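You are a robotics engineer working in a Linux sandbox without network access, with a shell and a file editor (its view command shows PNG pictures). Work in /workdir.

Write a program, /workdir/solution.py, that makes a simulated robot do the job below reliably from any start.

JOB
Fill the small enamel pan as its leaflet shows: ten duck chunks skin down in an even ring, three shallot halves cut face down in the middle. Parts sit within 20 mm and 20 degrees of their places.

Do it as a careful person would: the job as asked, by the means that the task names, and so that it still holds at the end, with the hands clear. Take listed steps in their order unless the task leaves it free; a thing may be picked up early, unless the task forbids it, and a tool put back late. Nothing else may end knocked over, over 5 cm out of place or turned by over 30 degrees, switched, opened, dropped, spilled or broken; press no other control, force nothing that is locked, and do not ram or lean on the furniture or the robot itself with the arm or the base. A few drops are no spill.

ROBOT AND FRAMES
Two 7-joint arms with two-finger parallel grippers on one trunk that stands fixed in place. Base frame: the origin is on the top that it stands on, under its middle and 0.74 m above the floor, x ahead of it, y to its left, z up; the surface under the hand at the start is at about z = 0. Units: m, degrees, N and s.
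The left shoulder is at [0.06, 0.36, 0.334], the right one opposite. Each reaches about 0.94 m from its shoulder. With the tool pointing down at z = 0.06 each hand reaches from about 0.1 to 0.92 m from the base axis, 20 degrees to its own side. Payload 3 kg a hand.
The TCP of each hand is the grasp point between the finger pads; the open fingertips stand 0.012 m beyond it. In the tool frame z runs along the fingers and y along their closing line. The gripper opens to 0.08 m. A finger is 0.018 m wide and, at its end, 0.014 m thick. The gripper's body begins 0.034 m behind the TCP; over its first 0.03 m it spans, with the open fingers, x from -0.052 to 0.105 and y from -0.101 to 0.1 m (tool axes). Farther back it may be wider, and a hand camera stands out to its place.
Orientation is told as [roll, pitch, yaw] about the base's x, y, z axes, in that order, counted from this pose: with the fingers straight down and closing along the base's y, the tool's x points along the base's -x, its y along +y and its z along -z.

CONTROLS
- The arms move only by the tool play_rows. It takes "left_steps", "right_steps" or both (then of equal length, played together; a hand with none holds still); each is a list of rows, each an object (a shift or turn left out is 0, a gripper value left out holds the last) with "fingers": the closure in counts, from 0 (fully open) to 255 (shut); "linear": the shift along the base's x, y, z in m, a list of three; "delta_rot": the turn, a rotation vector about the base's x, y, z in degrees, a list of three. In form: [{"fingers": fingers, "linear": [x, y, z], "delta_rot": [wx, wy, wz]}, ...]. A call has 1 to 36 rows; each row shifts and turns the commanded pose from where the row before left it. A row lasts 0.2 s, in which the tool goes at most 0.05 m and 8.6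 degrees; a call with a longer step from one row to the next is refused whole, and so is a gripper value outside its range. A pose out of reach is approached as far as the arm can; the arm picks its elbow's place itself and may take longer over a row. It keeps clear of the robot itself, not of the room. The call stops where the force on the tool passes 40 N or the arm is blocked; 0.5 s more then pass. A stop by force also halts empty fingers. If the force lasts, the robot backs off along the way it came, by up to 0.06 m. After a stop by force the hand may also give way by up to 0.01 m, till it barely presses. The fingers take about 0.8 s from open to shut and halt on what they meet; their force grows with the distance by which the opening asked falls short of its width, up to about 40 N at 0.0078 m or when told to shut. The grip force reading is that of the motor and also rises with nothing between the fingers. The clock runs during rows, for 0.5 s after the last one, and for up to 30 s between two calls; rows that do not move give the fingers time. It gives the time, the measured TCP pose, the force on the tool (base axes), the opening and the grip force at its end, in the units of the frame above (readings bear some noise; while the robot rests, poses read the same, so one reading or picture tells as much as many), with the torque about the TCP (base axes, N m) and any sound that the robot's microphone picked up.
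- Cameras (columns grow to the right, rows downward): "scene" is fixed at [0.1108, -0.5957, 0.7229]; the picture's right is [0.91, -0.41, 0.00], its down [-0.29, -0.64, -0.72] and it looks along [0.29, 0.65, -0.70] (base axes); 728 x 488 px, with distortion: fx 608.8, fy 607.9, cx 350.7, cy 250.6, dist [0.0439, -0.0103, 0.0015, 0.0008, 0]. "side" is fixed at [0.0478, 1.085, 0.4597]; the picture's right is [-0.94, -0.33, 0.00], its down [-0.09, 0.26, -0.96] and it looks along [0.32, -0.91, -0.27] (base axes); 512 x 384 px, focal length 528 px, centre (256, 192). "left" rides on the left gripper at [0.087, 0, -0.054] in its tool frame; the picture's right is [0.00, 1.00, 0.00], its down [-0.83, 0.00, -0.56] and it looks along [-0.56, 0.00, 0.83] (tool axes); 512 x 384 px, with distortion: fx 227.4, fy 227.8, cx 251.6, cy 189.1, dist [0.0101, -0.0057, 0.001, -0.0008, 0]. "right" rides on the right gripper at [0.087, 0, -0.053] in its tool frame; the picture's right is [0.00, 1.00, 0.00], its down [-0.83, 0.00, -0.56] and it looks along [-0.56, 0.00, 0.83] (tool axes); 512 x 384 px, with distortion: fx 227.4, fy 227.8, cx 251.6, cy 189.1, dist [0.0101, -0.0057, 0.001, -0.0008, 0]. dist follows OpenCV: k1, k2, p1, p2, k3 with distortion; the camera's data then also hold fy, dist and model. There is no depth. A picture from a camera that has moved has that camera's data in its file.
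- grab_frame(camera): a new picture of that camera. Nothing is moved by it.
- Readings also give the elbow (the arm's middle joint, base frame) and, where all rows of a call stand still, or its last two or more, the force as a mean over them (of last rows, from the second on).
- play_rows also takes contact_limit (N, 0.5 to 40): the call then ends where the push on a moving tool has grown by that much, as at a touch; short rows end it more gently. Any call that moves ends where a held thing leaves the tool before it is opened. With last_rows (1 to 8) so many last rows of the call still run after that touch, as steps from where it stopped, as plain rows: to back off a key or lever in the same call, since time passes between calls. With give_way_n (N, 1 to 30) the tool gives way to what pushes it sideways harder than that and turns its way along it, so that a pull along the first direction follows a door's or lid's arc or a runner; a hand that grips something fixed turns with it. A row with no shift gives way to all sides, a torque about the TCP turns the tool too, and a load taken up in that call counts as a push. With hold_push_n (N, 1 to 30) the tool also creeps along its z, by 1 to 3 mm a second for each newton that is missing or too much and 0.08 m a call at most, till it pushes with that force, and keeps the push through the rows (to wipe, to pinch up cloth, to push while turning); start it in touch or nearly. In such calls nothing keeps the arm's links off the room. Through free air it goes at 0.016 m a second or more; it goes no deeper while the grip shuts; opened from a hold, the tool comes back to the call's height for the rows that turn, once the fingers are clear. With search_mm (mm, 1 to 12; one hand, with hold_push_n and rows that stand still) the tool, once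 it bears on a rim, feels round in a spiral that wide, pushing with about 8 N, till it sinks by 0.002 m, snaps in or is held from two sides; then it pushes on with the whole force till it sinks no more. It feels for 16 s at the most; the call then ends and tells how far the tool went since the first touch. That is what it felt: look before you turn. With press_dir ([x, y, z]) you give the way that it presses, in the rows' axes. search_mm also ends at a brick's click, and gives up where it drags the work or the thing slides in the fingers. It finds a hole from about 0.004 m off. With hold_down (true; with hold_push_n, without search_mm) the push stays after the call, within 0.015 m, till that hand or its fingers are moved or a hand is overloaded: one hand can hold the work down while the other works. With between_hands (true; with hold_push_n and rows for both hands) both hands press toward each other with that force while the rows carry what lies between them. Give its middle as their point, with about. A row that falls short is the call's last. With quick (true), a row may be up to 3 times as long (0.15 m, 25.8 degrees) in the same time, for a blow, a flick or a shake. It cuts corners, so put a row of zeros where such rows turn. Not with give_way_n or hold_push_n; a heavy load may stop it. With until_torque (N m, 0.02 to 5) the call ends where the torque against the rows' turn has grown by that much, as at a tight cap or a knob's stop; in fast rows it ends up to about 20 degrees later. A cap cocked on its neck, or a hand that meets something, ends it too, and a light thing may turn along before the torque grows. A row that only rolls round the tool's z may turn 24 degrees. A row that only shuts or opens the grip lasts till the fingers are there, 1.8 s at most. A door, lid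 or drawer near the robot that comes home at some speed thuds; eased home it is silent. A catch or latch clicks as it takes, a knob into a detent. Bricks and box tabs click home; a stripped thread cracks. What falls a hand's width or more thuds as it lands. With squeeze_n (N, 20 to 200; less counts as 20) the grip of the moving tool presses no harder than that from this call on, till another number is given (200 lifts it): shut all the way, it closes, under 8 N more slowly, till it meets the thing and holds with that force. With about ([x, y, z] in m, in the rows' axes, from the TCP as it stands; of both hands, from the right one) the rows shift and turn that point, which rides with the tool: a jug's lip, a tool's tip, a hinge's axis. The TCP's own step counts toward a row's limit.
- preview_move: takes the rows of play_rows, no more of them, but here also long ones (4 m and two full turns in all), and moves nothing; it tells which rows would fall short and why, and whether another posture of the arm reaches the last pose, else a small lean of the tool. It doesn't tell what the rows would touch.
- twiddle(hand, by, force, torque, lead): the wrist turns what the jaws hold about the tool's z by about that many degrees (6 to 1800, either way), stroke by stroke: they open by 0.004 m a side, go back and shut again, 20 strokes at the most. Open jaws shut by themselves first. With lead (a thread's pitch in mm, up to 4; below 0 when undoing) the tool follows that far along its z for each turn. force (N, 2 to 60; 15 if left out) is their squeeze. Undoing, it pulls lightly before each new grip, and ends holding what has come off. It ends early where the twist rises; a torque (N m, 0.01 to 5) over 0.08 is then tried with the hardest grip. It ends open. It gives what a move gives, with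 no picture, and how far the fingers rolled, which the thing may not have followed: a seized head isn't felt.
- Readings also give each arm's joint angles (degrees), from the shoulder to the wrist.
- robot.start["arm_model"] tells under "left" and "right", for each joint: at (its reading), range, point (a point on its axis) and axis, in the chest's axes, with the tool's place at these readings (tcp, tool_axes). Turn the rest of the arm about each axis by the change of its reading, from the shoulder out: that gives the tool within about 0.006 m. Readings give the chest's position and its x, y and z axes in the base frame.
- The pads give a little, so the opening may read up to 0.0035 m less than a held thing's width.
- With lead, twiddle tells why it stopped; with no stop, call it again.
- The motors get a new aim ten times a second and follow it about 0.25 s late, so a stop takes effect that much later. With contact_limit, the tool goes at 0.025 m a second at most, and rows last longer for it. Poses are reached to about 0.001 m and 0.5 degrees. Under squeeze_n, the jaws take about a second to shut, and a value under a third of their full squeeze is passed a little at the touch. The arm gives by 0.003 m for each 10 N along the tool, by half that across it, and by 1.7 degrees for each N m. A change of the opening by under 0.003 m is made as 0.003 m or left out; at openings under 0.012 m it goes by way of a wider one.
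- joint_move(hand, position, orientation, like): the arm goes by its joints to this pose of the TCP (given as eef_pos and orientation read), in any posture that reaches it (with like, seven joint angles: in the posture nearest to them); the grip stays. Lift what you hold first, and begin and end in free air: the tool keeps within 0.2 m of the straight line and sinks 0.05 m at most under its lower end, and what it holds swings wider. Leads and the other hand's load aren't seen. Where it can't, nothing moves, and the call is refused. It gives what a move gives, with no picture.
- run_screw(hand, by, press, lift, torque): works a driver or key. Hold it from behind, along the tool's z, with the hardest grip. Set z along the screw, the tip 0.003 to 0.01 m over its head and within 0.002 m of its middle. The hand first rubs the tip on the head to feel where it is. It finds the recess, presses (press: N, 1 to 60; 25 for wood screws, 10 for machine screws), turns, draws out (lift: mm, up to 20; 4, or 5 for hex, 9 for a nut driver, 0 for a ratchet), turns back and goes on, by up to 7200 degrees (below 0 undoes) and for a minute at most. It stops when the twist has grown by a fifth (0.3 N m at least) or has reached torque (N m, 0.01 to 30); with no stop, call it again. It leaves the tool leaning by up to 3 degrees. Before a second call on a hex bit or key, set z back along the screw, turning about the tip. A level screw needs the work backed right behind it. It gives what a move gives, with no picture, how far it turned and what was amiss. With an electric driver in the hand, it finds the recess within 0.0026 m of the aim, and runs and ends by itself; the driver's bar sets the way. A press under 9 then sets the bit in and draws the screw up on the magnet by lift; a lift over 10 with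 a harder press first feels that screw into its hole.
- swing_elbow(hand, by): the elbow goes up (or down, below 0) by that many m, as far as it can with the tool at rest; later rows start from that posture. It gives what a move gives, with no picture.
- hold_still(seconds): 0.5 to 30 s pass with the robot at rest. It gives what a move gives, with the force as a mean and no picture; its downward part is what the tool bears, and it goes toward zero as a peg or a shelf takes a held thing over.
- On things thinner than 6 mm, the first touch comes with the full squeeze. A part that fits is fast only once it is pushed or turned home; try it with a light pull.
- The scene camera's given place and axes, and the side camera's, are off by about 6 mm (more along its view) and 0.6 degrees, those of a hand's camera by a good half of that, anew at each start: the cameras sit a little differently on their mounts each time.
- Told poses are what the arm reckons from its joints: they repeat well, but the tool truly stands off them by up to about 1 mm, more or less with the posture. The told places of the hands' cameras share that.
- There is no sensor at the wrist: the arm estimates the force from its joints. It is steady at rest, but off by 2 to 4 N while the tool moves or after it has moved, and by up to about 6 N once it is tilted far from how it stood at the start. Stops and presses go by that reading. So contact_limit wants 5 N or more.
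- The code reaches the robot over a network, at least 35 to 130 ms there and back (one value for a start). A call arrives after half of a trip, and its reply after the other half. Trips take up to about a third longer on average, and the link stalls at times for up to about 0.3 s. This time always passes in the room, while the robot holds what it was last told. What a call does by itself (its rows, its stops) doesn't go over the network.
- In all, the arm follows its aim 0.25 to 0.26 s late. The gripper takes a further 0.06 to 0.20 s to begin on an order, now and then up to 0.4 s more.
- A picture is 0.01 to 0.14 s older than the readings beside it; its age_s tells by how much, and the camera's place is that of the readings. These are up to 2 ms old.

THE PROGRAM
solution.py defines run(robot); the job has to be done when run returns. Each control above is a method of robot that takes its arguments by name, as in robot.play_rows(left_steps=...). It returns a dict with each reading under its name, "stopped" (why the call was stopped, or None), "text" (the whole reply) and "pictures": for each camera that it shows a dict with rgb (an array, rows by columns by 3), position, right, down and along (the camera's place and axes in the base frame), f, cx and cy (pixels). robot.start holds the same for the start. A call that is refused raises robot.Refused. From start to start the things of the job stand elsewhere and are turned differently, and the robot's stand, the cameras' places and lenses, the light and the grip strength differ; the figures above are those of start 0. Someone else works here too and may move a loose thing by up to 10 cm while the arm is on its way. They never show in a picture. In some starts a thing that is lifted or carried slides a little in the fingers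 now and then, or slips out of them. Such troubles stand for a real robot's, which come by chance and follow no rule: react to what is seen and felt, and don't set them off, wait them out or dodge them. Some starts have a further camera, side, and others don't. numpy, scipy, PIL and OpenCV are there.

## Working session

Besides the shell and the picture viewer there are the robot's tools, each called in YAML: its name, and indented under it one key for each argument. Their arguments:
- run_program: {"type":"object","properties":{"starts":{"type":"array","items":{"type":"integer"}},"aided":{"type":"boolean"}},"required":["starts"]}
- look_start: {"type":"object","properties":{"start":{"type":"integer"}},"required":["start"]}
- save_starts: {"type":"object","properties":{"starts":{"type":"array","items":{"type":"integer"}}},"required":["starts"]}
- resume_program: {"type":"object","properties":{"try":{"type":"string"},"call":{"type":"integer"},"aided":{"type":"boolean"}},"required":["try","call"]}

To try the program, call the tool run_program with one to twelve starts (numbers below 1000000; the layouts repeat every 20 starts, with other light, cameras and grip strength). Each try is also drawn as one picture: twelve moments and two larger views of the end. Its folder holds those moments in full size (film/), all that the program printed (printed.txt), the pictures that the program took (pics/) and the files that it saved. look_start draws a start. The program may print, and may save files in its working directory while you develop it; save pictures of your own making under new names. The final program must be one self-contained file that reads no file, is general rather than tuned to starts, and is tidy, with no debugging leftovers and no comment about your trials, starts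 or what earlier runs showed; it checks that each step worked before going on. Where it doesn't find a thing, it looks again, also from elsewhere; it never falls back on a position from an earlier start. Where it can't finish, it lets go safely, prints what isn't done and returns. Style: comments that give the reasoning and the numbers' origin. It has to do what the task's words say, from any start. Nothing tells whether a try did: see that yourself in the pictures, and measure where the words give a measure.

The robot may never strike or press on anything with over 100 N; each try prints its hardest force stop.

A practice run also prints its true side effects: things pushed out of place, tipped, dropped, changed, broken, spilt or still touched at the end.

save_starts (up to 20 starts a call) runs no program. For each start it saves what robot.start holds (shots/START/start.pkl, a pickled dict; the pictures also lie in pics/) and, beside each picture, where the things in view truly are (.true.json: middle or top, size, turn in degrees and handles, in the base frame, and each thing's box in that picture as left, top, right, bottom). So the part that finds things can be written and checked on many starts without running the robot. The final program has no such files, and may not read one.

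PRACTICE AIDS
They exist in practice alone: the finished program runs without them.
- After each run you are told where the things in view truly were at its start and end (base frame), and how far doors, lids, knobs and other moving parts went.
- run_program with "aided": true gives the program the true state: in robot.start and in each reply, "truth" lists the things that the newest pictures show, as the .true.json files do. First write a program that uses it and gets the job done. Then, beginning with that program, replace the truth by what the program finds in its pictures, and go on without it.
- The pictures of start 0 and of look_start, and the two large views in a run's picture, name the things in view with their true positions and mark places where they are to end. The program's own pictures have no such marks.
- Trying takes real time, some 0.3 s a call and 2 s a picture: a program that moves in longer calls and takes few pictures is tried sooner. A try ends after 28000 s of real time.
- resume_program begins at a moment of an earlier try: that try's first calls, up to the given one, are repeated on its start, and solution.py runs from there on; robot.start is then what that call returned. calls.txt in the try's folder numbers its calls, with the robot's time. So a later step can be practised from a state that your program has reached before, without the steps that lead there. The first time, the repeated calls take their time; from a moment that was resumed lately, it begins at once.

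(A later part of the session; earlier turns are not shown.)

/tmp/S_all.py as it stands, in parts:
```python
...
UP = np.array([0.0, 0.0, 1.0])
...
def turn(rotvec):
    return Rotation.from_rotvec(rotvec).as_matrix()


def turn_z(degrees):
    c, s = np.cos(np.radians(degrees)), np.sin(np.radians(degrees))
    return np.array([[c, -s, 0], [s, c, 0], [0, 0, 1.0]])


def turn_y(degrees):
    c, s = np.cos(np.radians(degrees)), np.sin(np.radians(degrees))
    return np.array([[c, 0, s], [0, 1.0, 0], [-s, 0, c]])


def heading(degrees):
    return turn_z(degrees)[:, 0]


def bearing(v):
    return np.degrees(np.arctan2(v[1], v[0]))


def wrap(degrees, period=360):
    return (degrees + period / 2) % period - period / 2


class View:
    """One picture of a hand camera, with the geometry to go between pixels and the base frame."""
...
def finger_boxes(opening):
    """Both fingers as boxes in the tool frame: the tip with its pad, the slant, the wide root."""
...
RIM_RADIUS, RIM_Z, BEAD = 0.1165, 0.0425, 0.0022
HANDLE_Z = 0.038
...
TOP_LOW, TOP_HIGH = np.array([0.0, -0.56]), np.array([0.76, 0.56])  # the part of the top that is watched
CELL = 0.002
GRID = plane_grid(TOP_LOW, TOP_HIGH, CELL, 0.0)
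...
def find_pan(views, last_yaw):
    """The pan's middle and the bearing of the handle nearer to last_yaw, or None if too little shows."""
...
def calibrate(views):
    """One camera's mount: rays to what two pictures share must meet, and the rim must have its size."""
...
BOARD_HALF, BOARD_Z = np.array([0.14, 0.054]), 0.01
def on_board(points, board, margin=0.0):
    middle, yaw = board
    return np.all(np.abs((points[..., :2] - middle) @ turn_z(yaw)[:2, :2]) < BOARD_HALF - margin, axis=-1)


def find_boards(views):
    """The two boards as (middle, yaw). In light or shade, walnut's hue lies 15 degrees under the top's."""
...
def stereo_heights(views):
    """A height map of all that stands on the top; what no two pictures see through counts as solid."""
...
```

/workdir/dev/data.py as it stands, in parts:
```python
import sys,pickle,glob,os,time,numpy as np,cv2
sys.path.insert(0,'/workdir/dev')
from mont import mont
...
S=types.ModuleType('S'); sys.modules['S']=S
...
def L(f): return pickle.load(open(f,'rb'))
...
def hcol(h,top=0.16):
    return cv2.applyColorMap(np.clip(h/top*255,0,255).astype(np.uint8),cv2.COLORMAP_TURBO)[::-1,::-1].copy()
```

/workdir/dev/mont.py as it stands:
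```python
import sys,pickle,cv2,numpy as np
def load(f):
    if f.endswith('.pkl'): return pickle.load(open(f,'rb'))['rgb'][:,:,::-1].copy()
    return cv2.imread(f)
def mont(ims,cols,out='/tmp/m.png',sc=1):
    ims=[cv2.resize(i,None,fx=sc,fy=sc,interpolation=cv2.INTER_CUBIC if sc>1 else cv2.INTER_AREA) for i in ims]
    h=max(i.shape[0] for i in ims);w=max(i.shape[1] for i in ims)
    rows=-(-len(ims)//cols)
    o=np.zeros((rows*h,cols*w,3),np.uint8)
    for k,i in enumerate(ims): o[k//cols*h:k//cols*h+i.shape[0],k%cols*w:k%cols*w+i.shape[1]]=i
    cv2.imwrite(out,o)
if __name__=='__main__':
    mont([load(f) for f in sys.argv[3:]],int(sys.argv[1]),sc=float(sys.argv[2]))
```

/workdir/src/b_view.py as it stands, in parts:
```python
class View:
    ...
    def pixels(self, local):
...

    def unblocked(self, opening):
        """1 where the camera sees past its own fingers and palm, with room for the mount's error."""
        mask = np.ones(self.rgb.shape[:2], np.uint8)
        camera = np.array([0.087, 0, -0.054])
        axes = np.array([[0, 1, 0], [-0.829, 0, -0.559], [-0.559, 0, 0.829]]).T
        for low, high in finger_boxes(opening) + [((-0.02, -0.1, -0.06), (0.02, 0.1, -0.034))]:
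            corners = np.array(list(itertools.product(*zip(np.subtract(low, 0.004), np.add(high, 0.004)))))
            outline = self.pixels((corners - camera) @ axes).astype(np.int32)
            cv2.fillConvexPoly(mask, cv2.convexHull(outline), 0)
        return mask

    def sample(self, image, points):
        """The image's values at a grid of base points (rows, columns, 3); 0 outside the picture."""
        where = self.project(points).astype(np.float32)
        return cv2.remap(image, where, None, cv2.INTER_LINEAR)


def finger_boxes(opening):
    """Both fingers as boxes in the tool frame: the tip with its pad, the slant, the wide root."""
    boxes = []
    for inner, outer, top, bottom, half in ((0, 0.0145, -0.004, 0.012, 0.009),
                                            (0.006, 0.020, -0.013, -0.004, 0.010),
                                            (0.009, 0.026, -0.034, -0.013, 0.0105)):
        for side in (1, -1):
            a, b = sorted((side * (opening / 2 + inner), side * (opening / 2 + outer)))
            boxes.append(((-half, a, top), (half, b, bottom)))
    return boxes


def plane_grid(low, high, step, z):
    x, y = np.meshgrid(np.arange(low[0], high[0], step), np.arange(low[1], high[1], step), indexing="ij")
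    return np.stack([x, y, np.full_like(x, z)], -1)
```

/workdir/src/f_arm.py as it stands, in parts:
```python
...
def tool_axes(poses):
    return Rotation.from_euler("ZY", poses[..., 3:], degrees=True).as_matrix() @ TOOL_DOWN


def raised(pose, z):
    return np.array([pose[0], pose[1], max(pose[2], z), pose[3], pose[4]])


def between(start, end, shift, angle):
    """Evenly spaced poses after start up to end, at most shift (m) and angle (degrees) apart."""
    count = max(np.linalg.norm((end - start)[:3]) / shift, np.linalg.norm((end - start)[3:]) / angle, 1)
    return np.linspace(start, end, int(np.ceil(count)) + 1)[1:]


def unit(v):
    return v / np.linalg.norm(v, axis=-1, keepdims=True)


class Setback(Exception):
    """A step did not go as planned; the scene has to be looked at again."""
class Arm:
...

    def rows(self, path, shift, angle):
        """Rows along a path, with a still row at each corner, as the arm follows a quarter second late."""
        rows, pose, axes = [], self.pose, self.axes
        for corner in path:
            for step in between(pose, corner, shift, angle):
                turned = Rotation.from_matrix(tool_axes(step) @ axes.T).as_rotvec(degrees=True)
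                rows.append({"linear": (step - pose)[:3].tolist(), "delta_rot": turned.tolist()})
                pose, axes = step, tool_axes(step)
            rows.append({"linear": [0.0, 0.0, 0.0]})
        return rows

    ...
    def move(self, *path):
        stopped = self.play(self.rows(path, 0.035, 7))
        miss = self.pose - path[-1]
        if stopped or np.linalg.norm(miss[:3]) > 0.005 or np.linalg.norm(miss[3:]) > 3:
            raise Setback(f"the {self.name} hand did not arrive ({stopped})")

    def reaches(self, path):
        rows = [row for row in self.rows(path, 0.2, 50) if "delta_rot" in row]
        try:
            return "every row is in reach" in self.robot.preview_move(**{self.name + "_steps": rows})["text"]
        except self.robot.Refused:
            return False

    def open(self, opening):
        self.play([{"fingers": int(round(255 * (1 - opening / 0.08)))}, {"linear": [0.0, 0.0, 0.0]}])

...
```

```bash
cd /workdir && cat > src/e_part.py <<'E'


# Half sizes. A chunk's axes run along it, across it and from its skin to its meat; a shallot half's
# last axis runs from its cut face to its dome.
HALF = {"chunk": np.array([0.0155, 0.012, 0.013]), "shallot": np.array([0.0165, 0.0165, 0.010])}
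WANTED = {"shallot": 3, "chunk": 10}


@dataclass(eq=False)
class Part:
    kind: str
    centre: np.ndarray
    axes: np.ndarray
    views: tuple = ()  # the best pictures of it since it last moved

    def half_height(self, turned=np.eye(3)):
        upward = np.abs((turned @ self.axes)[..., 2, :])
        if self.kind == "shallot":
            return np.hypot(upward[..., 0], upward[..., 1]) * HALF["shallot"][0] + upward[..., 2] * HALF["shallot"][2]
        return upward @ HALF["chunk"]

    def face_down(self):
        return self.axes[2, 2] > 0.9
E
cat > src/g_scene.py <<'E'


# The pan from its middle outward, as radius and height: the floor, its rounded edge, the wall, the bead.
FLOOR_Z = 0.004
PAN_PROFILE = np.array([(0.100, FLOOR_Z), (0.108, 0.008), (0.114, 0.045), (0.119, 0.045)])
# The leaflet's view from above, scaled by the pan: radius and bearings from the far handle. Both radii
# are taken in by 3 mm, which leaves a finger equal room inside and outside the ring.
LAYOUT = {"shallot": (0.025, np.arange(0, 360, 120)), "chunk": (0.0735, np.arange(18, 360, 36))}


def disc(radius):
    size = 2 * round(radius / CELL) + 1
    return cv2.getStructuringElement(cv2.MORPH_ELLIPSE, (size, size))


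def cells(points):
    index = np.rint((points[..., :2] - TOP_LOW) / CELL).astype(int)
    return np.clip(index[..., 0], 0, GRID.shape[0] - 1), np.clip(index[..., 1], 0, GRID.shape[1] - 1)


class Scene:
    """What is known of the top: pan, boards and parts by their shapes, all else as a height map."""

    def __init__(self, pan, pan_yaw, boards):
        self.pan, self.pan_yaw, self.boards = pan, pan_yaw, boards
        self.parts, self.clutter = [], np.zeros(GRID.shape[:2])

    def in_pan(self, points, margin=0.0):
        return np.linalg.norm(points[..., :2] - self.pan, axis=-1) < RIM_RADIUS + margin

    def handles(self, margin=0.0):
        local = np.abs((GRID[..., :2] - self.pan) @ turn_z(self.pan_yaw)[:2, :2])
        return (local[..., 0] < 0.148 + margin) & (local[..., 1] < 0.042 + margin) & ~self.in_pan(GRID)

    def ground(self, points):
        """The height of the top, a board or the pan's floor under the points."""
        boarded = np.any([on_board(points, board) for board in self.boards], axis=0)
        return np.where(self.in_pan(points), FLOOR_Z, boarded * BOARD_Z)

    def take_clutter(self, heights):
        """Keeps what pan, boards and parts do not explain; stereo draws things about 1 cm too wide."""
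        known = self.in_pan(GRID, 0.016) | self.handles(0.014)
        for part in self.parts:
            known |= (np.linalg.norm((GRID - part.centre)[..., :2], axis=2) < 0.034) & (heights < part.centre[2] + 0.03)
        known |= heights < cv2.dilate(self.ground(GRID), disc(0.01)) + 0.011
        self.clutter = cv2.morphologyEx(np.where(known, 0, heights), cv2.MORPH_OPEN, disc(0.004))

    def heights(self, without=None):
        radius = np.linalg.norm(GRID[..., :2] - self.pan, axis=2)
        heights = np.max([self.clutter, self.ground(GRID), np.interp(radius, *PAN_PROFILE.T, right=0),
                          self.handles() * (HANDLE_Z + 0.004)], axis=0)
        for part in self.parts:
            if part is without:
                continue
            offset, rise = (GRID - part.centre)[..., :2], part.half_height()
            if part.kind == "shallot" and part.face_down():
                dome = 1 - np.sum(offset ** 2, axis=2) / HALF["shallot"][0] ** 2
                top = np.where(dome > 0, part.centre[2] - rise + 2 * rise * np.sqrt(np.abs(dome)), 0)
            else:
                top = np.all(np.abs(offset @ part.axes[:2]) < HALF[part.kind], axis=2) * (part.centre[2] + rise)
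            heights = np.maximum(heights, top)
        return heights

    def places(self, kind):
        """Each place's middle and its bearing from the pan's middle."""
        radius, bearings = LAYOUT[kind]
        return [(self.pan + radius * heading(self.pan_yaw + b)[:2], self.pan_yaw + b) for b in bearings]

    def seated(self, part, shift=0.010, angle=11):
        """Whether a part sits in a place; by default within about half of what the job allows."""
        if not part.face_down() or part.centre[2] > FLOOR_Z + part.half_height() + 0.008:
            return False
        return any(np.linalg.norm(part.centre[:2] - middle) < shift
                   and (part.kind == "shallot" or abs(wrap(bearing(part.axes[:, 1]) - outward, 180)) < angle)
                   for middle, outward in self.places(part.kind))

    def move_pan(self, middle, yaw):
        """What lies in the pan goes along with it."""
        turned = turn_z(yaw - self.pan_yaw)
        for part in self.parts:
            if self.in_pan(part.centre):
                part.centre = np.append(middle, 0) + turned @ (part.centre - np.append(self.pan, 0))
                part.axes, part.views = turned @ part.axes, ()
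        self.pan, self.pan_yaw = middle, yaw


def box_skin(low, high, step):
    counts = np.ceil(np.subtract(high, low) / step).astype(int) + 1
    points = np.array(list(itertools.product(*map(np.linspace, low, high, counts))))
    return points[np.any(np.isclose(points, low) | np.isclose(points, high), axis=1)]


# The hand in the tool frame, as the pictures show it: the palm, the block behind it, the camera with its
# bracket, and balls (middle, radius) for the flange, its plug and the last joint.
FINGERS = np.vstack([box_skin(*box, 0.006) for box in finger_boxes(1e-6)])
PALM = np.vstack([box_skin(*box, 0.01) for box in (
    ((-0.020, -0.101, -0.110), (0.020, 0.101, -0.034)), ((-0.052, -0.018, -0.085), (-0.020, 0.018, -0.040)),
    ((0.072, -0.014, -0.085), (0.094, 0.014, -0.044)), ((0.094, -0.014, -0.080), (0.108, 0.014, -0.054)),
    ((0.020, -0.010, -0.100), (0.072, 0.010, -0.075)))])
WRIST = np.array([(0, 0, -0.13, 0.048), (0, 0, -0.17, 0.048), (0, 0, -0.207, 0.06),
                  (0, 0.06, -0.14, 0.03), (0, -0.06, -0.14, 0.03)])
GAPS_WANTED = np.array([0.004, 0.008, 0.02])  # fingers, palm, wrist: the farther from the TCP, the less sure
LEVELS = np.concatenate([np.arange(0, 0.0799, CELL), np.arange(0.08, 0.4, 0.01)])


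class Clearance:
    """The distance from any point to a height map's things, below zero inside them."""

    def __init__(self, heights):
        self.heights, layers, gap = heights, [], -CELL
        for z, rise in zip(LEVELS, np.diff(LEVELS, prepend=-CELL)):
            solid = np.uint8(heights > z)
            outside, inside = (cv2.distanceTransform(m, cv2.DIST_L2, 3) * CELL - CELL / 2 for m in (1 - solid, solid))
            gap = np.where(solid, np.maximum(z - heights, -inside), np.minimum(outside, gap + rise))
            layers.append(np.float32(gap))
        self.layers = np.array(layers)

    def at(self, points):
        level = np.rint(np.interp(points[..., 2], LEVELS, np.arange(len(LEVELS)))).astype(int)
        return self.layers[(level, *cells(points))] + points[..., 2] - LEVELS[level]

    def gaps(self, arm, poses, openings):
        """For each pose, the least distance of the fingers, the palm and the wrist from things."""
        axes, tcp = np.swapaxes(tool_axes(poses), 1, 2), poses[:, None, :3]
        fingers = FINGERS + np.sign(FINGERS) * [0, 0.5, 0] * np.reshape(openings, (-1, 1, 1))
        wrist = np.min(self.at(tcp + WRIST[:, :3] @ axes) - WRIST[:, 3], axis=1)
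        return np.column_stack([self.at(tcp + fingers @ axes).min(axis=1), self.at(tcp + PALM @ axes).min(axis=1),
                                np.minimum(wrist, self.at(arm.wrist(poses)) - 0.065)])

    def cost(self, arm, poses, openings):
        """0 with all the room wanted and an easy posture, about 1 at a touch or a joint's end."""
        lacking = np.maximum(1 - self.gaps(arm, poses, openings) / GAPS_WANTED, 0)
        return np.sum(lacking ** 2, axis=1) + arm.strain(poses)
E
python3 - <<'E'
s=open('src/f_arm.py').read()
s=s.replace('''    def rows(self, path, shift, angle):''','''    def wrist(self, poses):
        """Where joints 5 and 6 cross: 0.207 m behind the TCP and 0.088 m aside, by the arm's model."""
        back = -tool_axes(poses)[..., 2]
        flange = poses[:, :3] + 0.207 * back
        inward = (self.shoulder - flange) * [1, 1, 0]
        return flange + 0.088 * unit(inward - back * np.sum(inward * back, axis=1, keepdims=True))

    def twist(self, poses):
        """How far joint 7 is from the middle of its range, -209 to 119 degrees."""
        return poses[:, 3] - bearing((self.wrist(poses) - self.shoulder).T) + 45 * self.side

    def unwound(self, poses):
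        """The same poses, each with its yaw in the full turn that suits joint 7."""
        twist = self.twist(poses)
        return poses + np.outer(wrap(twist) - twist, [0, 0, 0, 1, 0])

    def strain(self, poses):
        """0 for an easy posture, about 1 where the arm is folded, stretched, wound up or at its dead point."""
        line, back = self.shoulder - self.wrist(poses), -tool_axes(poses)[..., 2]
        span, inward = np.linalg.norm(line, axis=1), unit(line * [1, 1, 0])
        # With the elbow up, upper arm (0.327 m) and forearm (0.393 m, cranked by 12 degrees) make a triangle.
        corner = np.arccos(np.clip((0.393 ** 2 + span ** 2 - 0.327 ** 2) / (2 * 0.393 * span), -1, 1))
        forearm = np.degrees(np.arcsin(line[:, 2] / span) + corner) + 12
        bend = 90 - forearm - np.degrees(np.arctan2(np.sum(back * inward, axis=1), back[:, 2]))
        sideways = np.degrees(np.arcsin(np.abs(np.cross(inward, back)[:, 2])))
        # With the hand in line with the forearm, a lean to the side swings the elbow far out.
        excess = [(0.29 - span) / 0.07, (span - 0.64) / 0.04, (np.abs(self.twist(poses)) - 130) / 25,
                  (10 - bend) / 25, (sideways - np.maximum(bend, 0) - 8) / 25]
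        return np.sum(np.maximum(excess, 0) ** 2, axis=0)

    def rows(self, path, shift, angle):''')
s=s.replace('''    def reaches(self, path):''','''    def lower(self, pose):
        """Goes down by feel, slowly for the last centimetre, and tells by how much a touch cut it short."""
        for goal, shift in ((pose + [0, 0, 0.01, 0, 0], 0.005), (pose, 0.002)):
            if self.pose[2] > goal[2] and self.play(self.rows([goal], shift, 3), contact_limit=7):
                break
        return self.pose[2] - pose[2]

    def reaches(self, path):''')
open('src/f_arm.py','w').write(s)
E
cat > src/h_plan.py <<'E'


# A chunk on its edge tips over at 46 degrees, so the hand swings it through 64 and lets it settle.
# The camera bars leans beyond -28 degrees, the block beyond 48.
TIP = 64
LEANS = np.arange(-28, 49, 4)


@dataclass
class Grasp:
    arm: Arm
    part: Part
    pose: np.ndarray
    width: float
    opening: float
    tip: int  # +1 or -1 to tip the part over forward or backward, 0 to keep it as it lies
    to_pan: bool
    cost: float


def ways_to_take(part):
    """Each way as (yaw, width, tip, to_pan, cost), where cost counts the steps that the way wastes."""
    if part.kind == "shallot":
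        return [(yaw, 2 * HALF["shallot"][0], 0, True, 0) for yaw in range(0, 360, 15)]
    ways = []
    for axis in np.argsort(np.abs(part.axes[2]))[:2]:
        for yaw in bearing(part.axes[:, axis]) + np.array([-90, 90]):
            width, skin = 2 * HALF["chunk"][axis], -part.axes[:, 2]
            # The ring leaves room for the fingers only inside and outside, so it goes in held across.
            ready = part.face_down() and axis == 1
            ways.append((yaw, width, 0, ready, 0 if ready else 1.5))
            if not part.face_down() and axis != 2:
                ways += [(yaw, width, tip, False, 0.2) for tip in (1, -1) if tip * skin @ heading(yaw) > -0.5]
    return ways


def grasps(arm, part, room):
    """All grasps of a part by one arm, with their costs."""
    options, poses = [], []
    for (yaw, width, tip, to_pan, waste), lean, play in itertools.product(ways_to_take(part), LEANS, (0.014, 0.007)):
        if not LEANS[0] <= lean + tip * TIP <= LEANS[-1] or (not tip and abs(lean) > 28):
            continue
        pose = np.array([*part.centre, yaw, lean])
        if part.kind == "shallot":
            # The dome is upright only at its foot, so the fingertips go down to 3 mm over the ground.
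            fingers = tool_axes(pose)
            pose[:2] -= 0.008 * fingers[:2, 2]
            pose[2] += 0.003 - HALF["shallot"][2] + 0.012 * abs(fingers[2, 2]) + 0.009 * abs(fingers[2, 0])
        else:
            pose[2] += part.half_height() - 0.005  # the pads cover its upper two thirds
        poses.append(pose)
        options.append((width, width + play, tip, to_pan, waste + 0.15 * (play < 0.01) + (not tip) * abs(lean) / 100))
    poses = arm.unwound(np.array(poses))
    costs = room.cost(arm, poses, [option[1] for option in options])
    return [Grasp(arm, part, pose, *option[:4], option[4] + cost) for pose, option, cost in zip(poses, options, costs)]


def targets_in_pan(scene, grasp):
    """Rows of x, y, z, yaw, pitch and cost for every free place of the part's kind."""
    rows, lean = [], grasp.pose[4]
    for middle, outward in scene.places(grasp.part.kind):
        if all(other is grasp.part or np.linalg.norm(other.centre[:2] - middle) > 0.034 for other in scene.parts):
            yaws = outward + (np.array([-90, 90]) if grasp.part.kind == "chunk" else np.arange(0, 360, 15))
            rows += [(*middle, FLOOR_Z, yaw, pitch, abs(pitch - lean) / 100)
                     for yaw in yaws for pitch in {lean, lean / 2, 0}]
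    return np.reshape(rows, (-1, 6))


def targets_aside(scene, grasp, room):
    """Rows as above for level spots with room for a part; food belongs on a board rather than the top."""
    ground = scene.ground(GRID)
    level = cv2.dilate(room.heights, disc(0.026)) < cv2.erode(ground, disc(0.026)) + 0.002
    spots = np.dstack([GRID[..., :2], ground])[::7, ::7][(level & ~scene.in_pan(GRID))[::7, ::7]]
    costs = np.linalg.norm((spots - grasp.part.centre)[:, :2], axis=1) + 1.0 * (spots[:, 2] == 0)
    return np.reshape([(*spots[i], yaw, grasp.pose[4] + grasp.tip * TIP, costs[i])
                       for i in np.argsort(costs)[:110] for yaw in range(0, 360, 20)], (-1, 6))


def releases(scene, grasp, room):
    """The best ways to put a grasped part down, as (cost, pose, the part as it will then lie)."""
    arm, part = grasp.arm, grasp.part
    targets = targets_in_pan(scene, grasp) if grasp.to_pan else targets_aside(scene, grasp, room)
    if not len(targets):
        return []
    poses = arm.unwound(targets[:, :5])
    turned = tool_axes(poses) @ tool_axes(grasp.pose).T
    poses[:, :3] += turned @ (grasp.pose[:3] - part.centre) + np.outer(part.half_height(turned), UP)
    costs = targets[:, 5] + room.cost(arm, poses, grasp.width + 0.005) + np.abs(poses[:, 3] - grasp.pose[3]) / 2000
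    best = np.argsort(costs)[:60]
    if not grasp.to_pan:  # there it has to be taken up again, from above and crosswise
        again = [arm.unwound(targets[best, :5] * [1, 1, 1, 1, 0] + [0, 0, 0.02, swing, 0]) for swing in (-90, 90)]
        costs[best] += np.min([room.cost(arm, pose, 0.044) for pose in again], axis=0)
    found = []
    for i in best[np.argsort(costs[best])]:
        axes = turn_z(poses[i, 3]) @ turn_y(90 * grasp.tip) @ turn_z(-grasp.pose[3]) @ part.axes
        after = Part(part.kind, targets[i, :3] + 0.007 * grasp.tip * heading(poses[i, 3]), axes)
        after.centre[2] += after.half_height()
        found.append((costs[i], poses[i], after))
    return found
E
cat > src/i_job.py <<'E'


# Where each hand looks from: x, y, z, yaw and pitch for the left one, mirrored for the right. The views
# lie about 0.12 m apart for stereo, high over leaflets and tools, and are turned to show the mount's error.
SURVEY = np.array([
    (0.27, 0.33, 0.27, 10, 34), (0.40, 0.33, 0.27, 20, 30), (0.52, 0.32, 0.31, 10, 30), (0.52, 0.19, 0.31, 0, 30),
    (0.52, 0.06, 0.31, 0, 30), (0.45, -0.03, 0.21, 0, 34), (0.45, -0.17, 0.21, -20, 20), (0.36, -0.20, 0.21, -90, 25),
    (0.28, -0.16, 0.22, -150, 25), (0.36, -0.03, 0.20, -60, 25), (0.24, -0.16, 0.21, 0, 34), (0.26, -0.02, 0.21, 0, 34)])
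HIGH = 0.34  # the hand clears everything from here up
HOVER = 0.065  # over a grasp: the part shows above the fingertips, and a held part clears the rim


class Job:
    def __init__(self, robot):
        self.arms = [Arm(robot, "left"), Arm(robot, "right")]
        self.working = None  # the arm that is not at rest
        self.scene = None

    def park(self, arm):
        arm.move(raised(arm.pose, HIGH), arm.rest)
        self.working = None

    def call(self, arm):
        if self.working not in (None, arm):
            self.park(self.working)
        self.working = arm

    def survey(self):
        """Looks over the whole top with both hands and builds the scene anew."""
        views = []
        for arm in sorted(self.arms, key=lambda arm: arm is not self.working):
            self.call(arm)
            path = SURVEY * [1, arm.side, 1, arm.side, 1]
            arm.move(raised(arm.pose, HIGH), raised(path[0], HIGH))
            arm.open(0.08)
            own = []
            for pose in path:
                arm.move(pose)
                own.append(arm.look())
            if self.scene is None:
                arm.mount, _ = calibrate(own)
            views += own
        pan = find_pan(views, self.scene.pan_yaw if self.scene else 0)
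        if pan is None or pan[1] is None:
            raise Setback("the pan was not found")
        scene = Scene(*pan, find_boards(views))
        scene.parts = find_parts(views, scene)
        scene.take_clutter(stereo_heights(views))
        self.scene = scene

    def route(self, arm, start, goal, room):
        """Up, across at the lowest height that leaves 2 cm all round, and down."""
        for z in np.arange(0.08, HIGH, 0.02):
            path = [raised(start, z), raised(goal, z)]
            across = np.vstack([path[0], between(*path, 0.015, 8)])
            if room.gaps(arm, across, 0.05).min() > 0.02:
                break
        return path + [goal]

    def choose(self):
        """The next grasp: shallots before chunks, as on the leaflet, and the one with the most room."""
        scene = self.scene
        loose = [part for part in scene.parts if not scene.seated(part)]
        if any(part.kind == "shallot" for part in loose):
            loose = [part for part in loose if part.kind == "shallot" or scene.in_pan(part.centre)]
        room = Clearance(scene.heights())
        options = [grasp for arm in self.arms for part in loose for grasp in grasps(arm, part, room)]
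        for grasp in options:
            grasp.cost += 0.3 * (grasp.arm is not self.working) - 0.5 * scene.in_pan(grasp.part.centre)
        plans, rooms = [], {}
        for count, grasp in enumerate(sorted(options, key=lambda grasp: grasp.cost)):
            best = min((plan[0] for plan in plans), default=np.inf)
            if grasp.cost > best - 0.15 or count > 60 or (count > 10 and best < 1):
                break
            if grasp.part not in rooms:
                rooms[grasp.part] = Clearance(scene.heights(without=grasp.part))
            for cost, pose, _ in releases(scene, grasp, rooms[grasp.part])[:1]:
                plans.append((grasp.cost + cost, grasp, pose))
        for cost, grasp, pose in sorted(plans, key=lambda plan: plan[0]):
            arm = grasp.arm
            self.call(arm)
            above = [raised(p, p[2] + HOVER) for p in (grasp.pose, pose)]
            if arm.reaches(self.route(arm, arm.pose, above[0], room) + [grasp.pose, *above, pose]):
                self.note(cost, grasp, pose, room, rooms[grasp.part])
                return grasp, room
        raise Setback("no part can be taken")

    def pick(self, grasp, room):
        arm, part = grasp.arm, grasp.part
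        arm.move(*self.route(arm, arm.pose, raised(grasp.pose, grasp.pose[2] + HOVER), room))
        arm.open(grasp.opening)
        seen = refind(part, arm.look(), self.scene, 0.012)
        if seen is None:
            raise Setback(f"a {part.kind} is no longer where it was")
        shift, turned = seen.centre - part.centre, Rotation.from_matrix(seen.axes @ part.axes.T).as_rotvec(degrees=True)
        part.centre, part.axes, part.views = seen.centre, seen.axes, seen.views
        if np.linalg.norm(shift) > 0.005 or np.linalg.norm(turned) > 12:
            return False
        grasp.pose = grasp.pose + [*shift, turned[2], 0]
        if arm.lower(grasp.pose) > 0.004:
            raise Setback(f"the hand touched something over a {part.kind}")
        # The pads give by up to 3.5 mm.
        if not -0.006 < arm.shut() - grasp.width < 0.002:
            raise Setback(f"the fingers closed to {arm.width:.4f} m on a {part.kind}")
        self.scene.parts.remove(part)
        return True

    def put(self, grasp):
        arm, scene, held = grasp.arm, self.scene, grasp.arm.width
        room = Clearance(scene.heights())
        _, pose, after = releases(scene, grasp, room)[0]
        above = raised(pose, pose[2] + HOVER)
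        arm.move(*self.route(arm, arm.pose, above, room))
        arm.look()
        short = arm.lower(pose - [0, 0, 0.001, 0, 0])
        self.note('put', short, arm.force, arm.width, held)
        arm.open(arm.width + (0.014 if grasp.tip else 0.007))
        arm.move(raised(above, pose[2] + 0.08))
        arm.open(0.05)
        seen = refind(after, arm.look(), scene, 0.02)
        if seen is None:
            raise Setback(f"a {after.kind} is not where it was put")
        self.note('landed', seen.centre - after.centre, Rotation.from_matrix(seen.axes @ after.axes.T).as_rotvec(degrees=True))
        scene.parts.append(seen)

    def note(self, *a):
        pass

    def work(self):
        for arm in self.arms:
            self.park(arm)
        self.survey()
        for _ in range(40):
            if all(self.scene.seated(part) for part in self.scene.parts):
                break
            try:
                grasp, room = self.choose()
                if self.pick(grasp, room):
                    self.put(grasp)
            except Setback as setback:
                print(setback)
                self.working.open(self.working.width + 0.01)
                self.survey()
        self.survey()
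        self.park(self.working)


def run(robot):
    Job(robot).work()
E
cat > dev/hooks.py <<'E'


import pickle, time
T0 = time.time()
DEV = {'n': 0, 'truth': None, 't': 0}
def log(*a):
    with np.printoptions(precision=4, suppress=True, linewidth=200):
        open('log.txt', 'a').write(f"[{DEV['t']:.0f}|{time.time()-T0:.0f}] " + ' '.join(f'{x:.4f}' if isinstance(x, float) else str(x) for x in a) + '\n')
_read = Arm.read
def read(s, r):
    s.reply = r; DEV['t'] = r['t']; _read(s, r)
    if r['stopped']: log('   STOP', s.name, r['stopped'], s.pose, s.force, s.width)
    if r[s.name + '_elbow'][2] < 0.4: log('   ELBOW', r[s.name + '_elbow'], r[s.name + '_joint angles'])
    for k in r:
        if 'sound' in k or 'hear' in k: log('   SOUND', k, r[k])
Arm.read = read
_View = View.__init__
def look(s):
    o = s.robot.grab_frame(camera=s.name); p = o['pictures'][s.name]; DEV['truth'] = o.get('truth')
    pickle.dump(dict(p, truth=o.get('truth'), width=s.width, mount=s.mount, arm=s.name, pose=s.pose), open(f"v{DEV['n']:03d}.pkl", 'wb'))
    v = View(p, s.width, s.mount); v.n = DEV['n']; DEV['n'] += 1
    return v
Arm.look = look
_shut = Arm.shut
def shut(s):
    w = _shut(s); log('  shut', w, s.reply[s.name + '_joint angles']); return w
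Arm.shut = shut
_reaches = Arm.reaches
def reaches(s, path):
    ok = _reaches(s, path)
    if not ok:
        try: log('  unreachable', path[3], path[-1], s.robot.preview_move(**{s.name + "_steps": [r for r in s.rows(path, 0.2, 50) if "delta_rot" in r]})['text'])
        except Exception as e: log('  refused', e)
    return ok
Arm.reaches = reaches
def note(s, *a):
    if isinstance(a[1], Grasp):
        c, g, pose, r0, r1 = a
        log(f'PLAN v{DEV["n"]} {g.arm.name} {g.part.kind} tip{g.tip} pan{int(g.to_pan)} cost {c:.2f}/{g.cost:.2f} open {g.opening:.3f}', np.round(g.pose, 3), np.round(r0.gaps(g.arm, g.pose[None], g.opening)[0] * 1000), '->', np.round(pose, 3), np.round(r1.gaps(g.arm, pose[None], g.width + .005)[0] * 1000), np.round(g.arm.strain(np.array([g.pose, pose])), 2))
    else: log(' ', *a)
Job.note = note
def true_parts(truth):
    out = []
    for u in truth:
        k = 'chunk' if 'chunk' in u['name'] else 'shallot' if 'shallot' in u['name'] else None
        if k:
            ax = np.eye(3) if k == 'shallot' else turn_z(u['yaw']) @ turn([np.pi / 2 * round(u['tilt'] / 90), 0, 0])
            out.append(Part(k, np.array(u['centre']), ax))
    return out
E
cat > dev/aided.py <<'E'


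def find_parts(views, scene): return true_parts(DEV['truth'])
def refind(part, view, scene, reach):
    p = min((p for p in true_parts(DEV['truth']) if p.kind == part.kind), key=lambda p: np.linalg.norm(p.centre - part.centre))
    if np.linalg.norm(p.centre - part.centre) > reach: return None
    alt = p.axes @ turn_z(180)
    if np.trace(alt @ part.axes.T) > np.trace(p.axes @ part.axes.T) and p.kind == 'chunk': p.axes = alt
    if p.kind == 'shallot': p.axes = part.axes
    return p
E
cat > /tmp/t.py <<'E'
import sys; sys.path.insert(0,'/workdir/dev')
from data import *
exec(open('/workdir/dev/hooks.py').read().replace("open('log.txt', 'a').write(","print(").replace(" + '\\n')",")"),S.__dict__)
class R:
    start=L('/workdir/shots/0/start.pkl')
for s in map(int,sys.argv[1:]):
    d=f'009_start{s}'; V=survey(d); vs=V['l']+V['r']
    sc=S.Scene(*S.find_pan(vs,0),S.find_boards(vs)); sc.parts=S.true_parts(L(f'runs/{d}/l0.pkl')['truth']); sc.take_clutter(np.load(f'/tmp/h_{s}.npy'))
    cv2.imwrite(f'/tmp/hh{s}.png',hcol(sc.heights(),0.1))
    j=S.Job(R); j.scene=sc; S.Arm.reaches=lambda a,p:True; j.park=lambda a:None; j.working=j.arms[1]
    for k in range(30):
        if all(sc.seated(p) for p in sc.parts): break
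        g,room=j.choose(); sc.parts.remove(g.part); _,pose,after=S.releases(sc,g,S.Clearance(sc.heights()))[0]; sc.parts.append(after)
E
python3 /tmp/t.py 16
```

```text
[0|3] PLAN v0 right shallot tip0 pan1 cost 0.12/0.06 open 0.047 [  0.441  -0.077   0.025 210.      0.   ] [ 3. 14. 58.] -> [  0.384   0.099   0.019 210.      0.   ] [ 3.  8. 97.] [0. 0.]
[0|4] PLAN v0 right shallot tip0 pan1 cost 0.14/0.08 open 0.047 [ 0.383 -0.131  0.025 60.     0.   ] [ 3. 25. 77.] -> [ 0.347  0.078  0.019 60.     0.   ] [ 3. 13. 97.] [0.02 0.  ]
[0|5] PLAN v0 left shallot tip0 pan1 cost 2.26/2.13 open 0.040 [   0.521   -0.146    0.018 -180.      24.   ] [-1. 10. 56.] -> [  0.348   0.118   0.022 -60.     24.   ] [ 3. 12. 88.] [0. 0.]
[0|7] PLAN v0 left chunk tip1 pan0 cost 0.23/0.20 open 0.045 [   0.235   -0.125    0.029 -185.     -20.   ] [ 5. 12. 85.] -> [   0.246   -0.128    0.03  -160.      44.   ] [ 5. 23. 20.] [0. 0.]
[0|9] PLAN v0 left chunk tip1 pan0 cost 0.59/0.20 open 0.045 [   0.349    0.274    0.029 -182.     -20.   ] [ 4. 11. 86.] -> [   0.429   -0.088    0.03  -140.      44.   ] [ 5.  9. 66.] [0. 0.]
[0|11] PLAN v0 left chunk tip1 pan0 cost 0.23/0.20 open 0.045 [   0.309   -0.128    0.029 -195.     -28.   ] [ 4. 14. 86.] -> [   0.303   -0.13     0.03  -140.      36.   ] [ 5.  9. 82.] [0. 0.]
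[0|13] PLAN v0 left chunk tip1 pan0 cost 0.27/0.20 open 0.045 [   0.349   -0.077    0.029 -168.     -20.   ] [ 5.  9. 85.] -> [  0.365  -0.104   0.03  -80.     44.   ] [ 5. 12. 45.] [0. 0.]
[0|15] PLAN v0 left chunk tip0 pan1 cost 1.32/0.12 open 0.038 [ 0.365 -0.105  0.031 10.    12.   ] [ 5. 17. 85.] -> [ 0.358  0.026  0.028 -0.     0.   ] [ -0.  17. 105.] [0. 0.]
[0|17] PLAN v0 left chunk tip1 pan0 cost 0.61/0.28 open 0.045 [   0.423    0.278    0.029 -179.     -16.   ] [ 5.  6. 31.] -> [  0.435   0.316   0.03  -80.     48.   ] [ 5.  4. 46.] [0. 0.]
[0|19] PLAN v0 left chunk tip0 pan1 cost 1.33/0.12 open 0.038 [  0.429  -0.088   0.031 -50.     12.   ] [ 5. 27. 34.] -> [  0.429   0.124   0.028 -72.      0.   ] [-0. 17. 64.] [0. 0.]
[0|21] PLAN v0 right chunk tip1 pan0 cost 0.89/0.50 open 0.045 [  0.276   0.269   0.029  12.    -20.   ] [ 4. 11. 60.] -> [  0.369  -0.088   0.03  -40.     44.   ] [ 5. 13. 43.] [0. 0.]
[0|23] PLAN v0 right chunk tip0 pan1 cost 1.33/0.12 open 0.038 [ 0.369 -0.088  0.031 50.    12.   ] [ 5. 15. 86.] -> [ 0.289  0.12   0.028 72.     0.   ] [-0. 17. 97.] [0. 0.]
[0|25] PLAN v0 right chunk tip0 pan1 cost 1.47/0.27 open 0.038 [  0.303  -0.13    0.031 130.     12.   ] [ 5. 24. 86.] -> [  0.404   0.158   0.028 144.      0.   ] [ -0.  17. 103.] [0.15 0.  ]
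[0|27] PLAN v0 right chunk tip1 pan0 cost 0.83/0.64 open 0.045 [  0.383   0.328   0.029  -9.    -24.   ] [ 4.  6. 76.] -> [  0.244   0.264   0.03  -20.     40.   ] [ 3.  8. 60.] [0.37 0.  ]
[0|28] PLAN v0 right chunk tip0 pan1 cost 1.32/0.12 open 0.038 [ 0.245  0.264  0.031 70.    12.   ] [ 5. 25. 53.] -> [ 0.429  0.075  0.028 72.     0.   ] [-0. 17. 42.] [0. 0.]
[0|30] PLAN v0 left chunk tip-1 pan0 cost 0.96/0.59 open 0.045 [ 0.309  0.323  0.029  4.    48.   ] [ 4.  6. 36.] -> [   0.398    0.28     0.03  -180.     -16.   ] [ 6. 14. 55.] [0. 0.]
[0|32] PLAN v0 left chunk tip0 pan1 cost 1.38/0.12 open 0.038 [  0.245  -0.128   0.031 -70.     12.   ] [ 5. 27. 85.] -> [  0.289   0.078   0.028 -72.      0.   ] [-0. 17. 96.] [0.   0.07]
[0|34] PLAN v0 left chunk tip1 pan0 cost 0.42/0.39 open 0.045 [  0.275  -0.074   0.029 -15.    -16.   ] [ 5. 11. 95.] -> [  0.285  -0.088   0.03  -40.     48.   ] [ 5.  8. 59.] [0.19 0.  ]
[0|36] PLAN v0 left chunk tip0 pan1 cost 1.36/0.12 open 0.038 [   0.285   -0.088    0.031 -130.      12.   ] [ 5. 28. 88.] -> [   0.317    0.039    0.028 -216.       0.   ] [ -0.  17. 104.] [0. 0.]
[0|37] PLAN v0 right chunk tip0 pan1 cost 1.64/0.42 open 0.038 [  0.399   0.28    0.031  90.    -12.   ] [ 6. 16. 87.] -> [ 0.317  0.16   0.028 36.     0.   ] [ -0.  17. 105.] [0. 0.]
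[0|38] PLAN v0 right chunk tip1 pan0 cost 0.87/0.76 open 0.038 [  0.235   0.318   0.029 192.    -16.   ] [ 2. 28. 96.] -> [  0.244   0.306   0.03  -20.     48.   ] [ 5.  8. 51.] [0.03 0.  ]
[0|39] PLAN v0 right chunk tip0 pan1 cost 1.64/0.30 open 0.038 [  0.435   0.315   0.031 190.     28.   ] [ 6. 15. 88.] -> [  0.405   0.042   0.03  216.      0.   ] [-0. 19. 93.] [0.02 0.  ]
[0|40] PLAN v0 right chunk tip0 pan0 cost 1.51/1.50 open 0.045 [  0.245   0.306   0.031 160.      0.   ] [ 5. 29. 70.] -> [  0.238   0.308   0.031 160.      0.   ] [ 9. 46. 63.] [0. 0.]
[0|42] PLAN v0 right chunk tip0 pan0 cost 1.50/1.50 open 0.045 [  0.238   0.308   0.031 160.      0.   ] [ 5. 29. 63.] -> [  0.238   0.308   0.031 160.      0.   ] [ 9. 46. 63.] [0. 0.]
[0|43] PLAN v0 right chunk tip0 pan0 cost 1.50/1.50 open 0.045 [  0.238   0.308   0.031 160.      0.   ] [ 5. 29. 63.] -> [  0.238   0.308   0.031 160.      0.   ] [ 9. 46. 63.] [0. 0.]
[0|44] PLAN v0 right chunk tip0 pan0 cost 1.50/1.50 open 0.045 [  0.238   0.308   0.031 160.      0.   ] [ 5. 29. 63.] -> [  0.238   0.308   0.031 160.      0.   ] [ 9. 46. 63.] [0. 0.]
[0|45] PLAN v0 right chunk tip0 pan0 cost 1.50/1.50 open 0.045 [  0.238   0.308   0.031 160.      0.   ] [ 5. 29. 63.] -> [  0.238   0.308   0.031 160.      0.   ] [ 9. 46. 63.] [0. 0.]
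[0|47] PLAN v0 right chunk tip0 pan0 cost 1.50/1.50 open 0.045 [  0.238   0.308   0.031 160.      0.   ] [ 5. 29. 63.] -> [  0.238   0.308   0.031 160.      0.   ] [ 9. 46. 63.] [0. 0.]
[0|48] PLAN v0 right chunk tip0 pan0 cost 1.50/1.50 open 0.045 [  0.238   0.308   0.031 160.      0.   ] [ 5. 29. 63.] -> [  0.238   0.308   0.031 160.      0.   ] [ 9. 46. 63.] [0. 0.]
[0|49] PLAN v0 right chunk tip0 pan0 cost 1.50/1.50 open 0.045 [  0.238   0.308   0.031 160.      0.   ] [ 5. 29. 63.] -> [  0.238   0.308   0.031 160.      0.   ] [ 9. 46. 63.] [0. 0.]
```

```bash
cd /workdir && python3 - <<'E'
s=open('src/b_view.py').read()
a=s.index('def finger_boxes'); b=s.index('def plane_grid')
s=s[:a]+'''def finger_section(z):
    """Points round a shut finger at the tool's z. It is 14.5 mm thick at the pad and slants out above it."""
    inner, outer, half = (np.interp(z, (-0.022, -0.004), ends) for ends in ((0.009, 1e-6), (0.026, 0.0145), (0.0105, 0.009)))
    return np.array([(x, y, z) for x in np.linspace(-half, half, 4) for y in np.linspace(inner, outer, 3)])


def box_skin(low, high, step):
    counts = np.ceil(np.subtract(high, low) / step).astype(int) + 1
    points = np.array(list(itertools.product(*map(np.linspace, low, high, counts))))
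    return points[np.any(np.isclose(points, low) | np.isclose(points, high), axis=1)]


'''+s[b:]
a=s.index('    def unblocked'); b=s.index('    def sample')
s=s[:a]+'''    def unblocked(self, opening):
        """1 where the camera sees past palm, fingers and what they hold, with room for the mount's error."""
        mask = np.ones(self.rgb.shape[:2], np.uint8)
        camera = np.array([0.087, 0, -0.054])
        axes = np.array([[0, 1, 0], [-0.829, 0, -0.559], [-0.559, 0, 0.829]]).T
        solids = [box_skin((-0.02, -0.1, -0.06), (0.02, 0.1, -0.034), 1)]
        for side, ends in itertools.product((1, -1), ((0.012, -0.004), (-0.004, -0.022), (-0.022, -0.034))):
            solids.append((np.vstack([finger_section(z) for z in ends]) + (0, opening / 2, 0)) * (1, side, 1))
        if opening < 0.035:
            solids.append(box_skin((-0.018, -0.016, -0.008), (0.018, 0.016, 0.024), 1))
        for points in solids:
            padded = (points[:, None] + box_skin([-0.004] * 3, [0.004] * 3, 1)).reshape(-1, 3)
            cv2.fillConvexPoly(mask, cv2.convexHull(self.pixels((padded - camera) @ axes).astype(np.int32)), 0)
        return mask

'''+s[b:]
open('src/b_view.py','w').write(s)
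s=open('src/g_scene.py').read()
a=s.index('def box_skin'); b=s.index('# The hand in the tool frame')
s=s[:a]+s[b:]
s=s.replace('FINGERS = np.vstack([box_skin(*box, 0.006) for box in finger_boxes(1e-6)])','FINGERS = np.vstack([finger_section(z) * (1, side, 1) for z in np.linspace(0.012, -0.034, 13) for side in (1, -1)])')
s=s.replace('''are taken in by 3 mm,''','''are taken in by 3 to 4 mm,''').replace('(0.025, np.arange(0, 360, 120)), "chunk": (0.0735,','(0.0245, np.arange(0, 360, 120)), "chunk": (0.0725,')
s=s.replace('(0.108, 0.008), (0.114, 0.045), (0.119, 0.045)','(0.108, 0.008), (0.1145, 0.045), (0.119, 0.045)')
open('src/g_scene.py','w').write(s)
s=open('src/h_plan.py').read()
s=s.replace('''            pose[2] += part.half_height() - 0.005  # the pads cover its upper two thirds
''','''            pose[2] += part.half_height() - (0.006 if tip else 0.0035)  # the pads cover its upper two thirds
''')
s=s.replace('''    return [Grasp(arm, part, pose, *option[:4], option[4] + cost) for pose, option, cost in zip(poses, options, costs)]
''','''    found = [Grasp(arm, part, pose, *option[:4], option[4] + cost) for pose, option, cost in zip(poses, options, costs)]
    useful = [grasp for grasp in found if grasp.tip or grasp.to_pan]
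    return useful if min(grasp.cost for grasp in useful) < 1 else found  # merely moving it aside is a last resort
''')
open('src/h_plan.py','w').write(s)
s=open('src/i_job.py').read()
s=s.replace("- 0.5 * scene.in_pan(grasp.part.centre)","- 0.5 * (scene.in_pan(grasp.part.centre) or grasp.to_pan)")
open('src/i_job.py','w').write(s)
E
python3 /tmp/t.py 1 | cut -c1-190 | awk 'NR<9 || NR>20'; cat src/*.py dev/hooks.py dev/aided.py > solution.py
```

```text
[0|3] PLAN v0 right shallot tip0 pan1 cost -0.37/-0.43 open 0.047 [ 0.434 -0.174  0.025 60.     0.   ] [ 3. 14. 56.] -> [ 0.383  0.006  0.019 60.5    0.   ] [ 3.  8. 97.] [0. 0.]
[0|4] PLAN v0 right shallot tip0 pan1 cost -0.38/-0.40 open 0.047 [ 0.398 -0.226  0.026 15.     4.   ] [ 3. 10. 81.] -> [ 0.347  0.027  0.02  15.5    2.   ] [ 4.  9. 98.] [0. 0.]
[0|5] PLAN v0 right shallot tip0 pan1 cost -0.00/-0.07 open 0.040 [ 0.422 -0.291  0.017 90.    16.   ] [ 3.  6. 77.] -> [ 0.347 -0.013  0.021 75.5   16.   ] [ 3. 10. 79.] [0. 0.]
[0|9] PLAN v0 right chunk tip1 pan0 cost 0.34/0.20 open 0.045 [  0.36   -0.174   0.028 194.    -16.   ] [ 4. 12. 89.] -> [  0.433  -0.205   0.03  100.     48.   ] [ 5.  9. 35.] [0. 0.]
[0|10] PLAN v0 right chunk tip0 pan1 cost -0.49/-0.50 open 0.038 [ 0.433 -0.203  0.033 10.     0.   ] [ 6. 23. 78.] -> [0.358 0.078 0.027 0.5   0.   ] [  4.  15. 105.] [0. 0.]
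[0|14] PLAN v0 right chunk tip1 pan0 cost 0.32/0.21 open 0.045 [  0.311   0.229   0.028 182.    -20.   ] [ 4. 11. 84.] -> [  0.304   0.227   0.03  140.     44.   ] [ 5.  6. 17.] [0. 0.]
[0|15] PLAN v0 right chunk tip0 pan1 cost -0.49/-0.50 open 0.038 [ 0.303  0.228  0.033 50.     0.   ] [ 6. 30. 78.] -> [ 0.29   0.028  0.027 72.5    0.   ] [ 4. 16. 96.] [0. 0.]
[0|18] PLAN v0 right chunk tip1 pan0 cost 0.27/0.20 open 0.045 [  0.349   0.178   0.028 176.    -16.   ] [ 4. 12. 89.] -> [  0.332   0.227   0.03  140.     48.   ] [ 5. 13. 27.] [0. 0.]
[0|32] PLAN v0 right chunk tip0 pan1 cost -0.35/-0.46 open 0.038 [ 0.396 -0.202  0.032 30.     0.   ] [ 6. 22. 78.] -> [  0.428   0.029   0.027 108.5     0.   ] [ 3. 15. 61.] [0.04 0.  ]
[0|33] PLAN v0 left chunk tip1 pan0 cost 0.56/0.50 open 0.045 [  0.286  -0.174   0.028 -13.    -16.   ] [ 4. 10. 95.] -> [ 0.285 -0.224  0.03   0.    48.   ] [ 5.  8. 59.] [0. 0.]
[0|34] PLAN v0 left chunk tip0 pan1 cost -0.41/-0.46 open 0.038 [  0.287  -0.224   0.033 -90.     -4.   ] [ 6. 30. 78.] -> [  0.29   -0.018   0.028 -71.5     0.   ] [ 5. 17. 97.] [0. 0.]
```

run_program:
  starts: [1]
  aided: true

```text
start 1: the program crashed; ended at 669 s after 393 calls; force stops 0; side effects: none; picture: runs/010_start1/film.png
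truly, at the start (base frame, m): small enamel pan middle [0.36, 0.007, 0.022], turned -90.0 degrees; smoked duck chunk middle [0.237, 0.226, 0.022], turned 100.0 degrees; smoked duck chunk middle [0.275, 0.176, 0.022], turned -80.0 degrees; smoked duck chunk middle [0.311, 0.229, 0.022], turned 92.0 degrees; smoked duck chunk middle [0.349, 0.178, 0.022], turned 86.0 degrees; smoked duck chunk middle [0.385, 0.231, 0.022], turned -101.0 degrees; smoked duck chunk middle [0.423, 0.18, 0.022], turned 89.0 degrees; smoked duck chunk middle [0.249, -0.226, 0.022], turned 87.0 degrees; smoked duck chunk middle [0.286, -0.174, 0.022], turned -103.0 degrees; smoked duck chunk middle [0.323, -0.226, 0.022], turned 77.0 degrees; smoked duck chunk middle [0.36, -0.174, 0.022], turned 104.0 degrees; halved shallot middle [0.397, -0.226, 0.02], turned 90.0 degrees; halved shallot middle [0.434, -0.174, 0.02], turned 140.0 degrees; halved shallot middle [0.422, -0.293, 0.01], turned 99.0 degrees; duck pan leaflet middle [0.635, 0.014, 0.133], turned -89.0 degrees; pasta press leaflet middle [0.619, -0.49, 0.133], turned -90.0 degrees
truly, at the end (base frame, m): small enamel pan middle [0.36, 0.007, 0.022], turned -90.0 degrees; smoked duck chunk middle [0.237, 0.226, 0.022], turned 100.0 degrees; smoked duck chunk middle [0.275, 0.176, 0.022], turned -80.0 degrees; smoked duck chunk middle [0.313, 0.228, 0.023], turned 55.0 degrees; smoked duck chunk middle [0.316, 0.064, 0.018], turned 36.0 degrees; smoked duck chunk middle [0.291, 0.028, 0.018], turned 72.0 degrees; smoked duck chunk middle [0.359, 0.079, 0.018], turned -180.0 degrees; smoked duck chunk middle [0.249, -0.226, 0.022], turned 87.0 degrees; smoked duck chunk middle [0.286, -0.174, 0.022], turned -103.0 degrees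; smoked duck chunk middle [0.323, -0.226, 0.022], turned 77.0 degrees; smoked duck chunk middle [0.317, -0.054, 0.018], turned -36.0 degrees; halved shallot middle [0.347, -0.015, 0.015], turned 91.0 degrees; halved shallot middle [0.383, 0.006, 0.015], turned 140.0 degrees; halved shallot middle [0.346, 0.027, 0.015], turned 145.0 degrees; duck pan leaflet middle [0.635, 0.014, 0.133], turned -89.0 degrees; narrow walnut board middle [0.36, -0.2, 0.005], turned -90.0 degrees
a chunk is no longer where it was
no part can be taken
the right hand did not arrive (None)
Traceback (most recent call last):
  File "solution.py", line 838, in work
    self.put(grasp)
    ~~~~~~~~^^^^^^^
  File "solution.py", line 812, in put
    arm.move(*self.route(arm, arm.pose, above, room))
    ~~~~~~~~^^^^^^^^^^^^^^^^^^^^^^^^^^^^^^^^^^^^^^^^^
  File "solution.py", line 446, in move
    raise Setback(f"the {self.name} hand did not arrive ({stopped})")
<run_path>.Setback: the right hand did not arrive (None)

During handling of the above exception, another exception occurred:

Traceback (most recent call last):
  File "solution.py", line 848, in run
    Job(robot).work()
    ~~~~~~~~~~~~~~~^^
  File "solution.py", line 842, in work
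    self.survey()
    ~~~~~~~~~~~^^
  File "solution.py", line 737, in survey
    arm.move(pose)
    ~~~~~~~~^^^^^^
  File "solution.py", line 446, in move
    raise Setback(f"the {self.name} hand did not arrive ({stopped})")
<run_path>.Setback: the left hand did not arrive (None)
```

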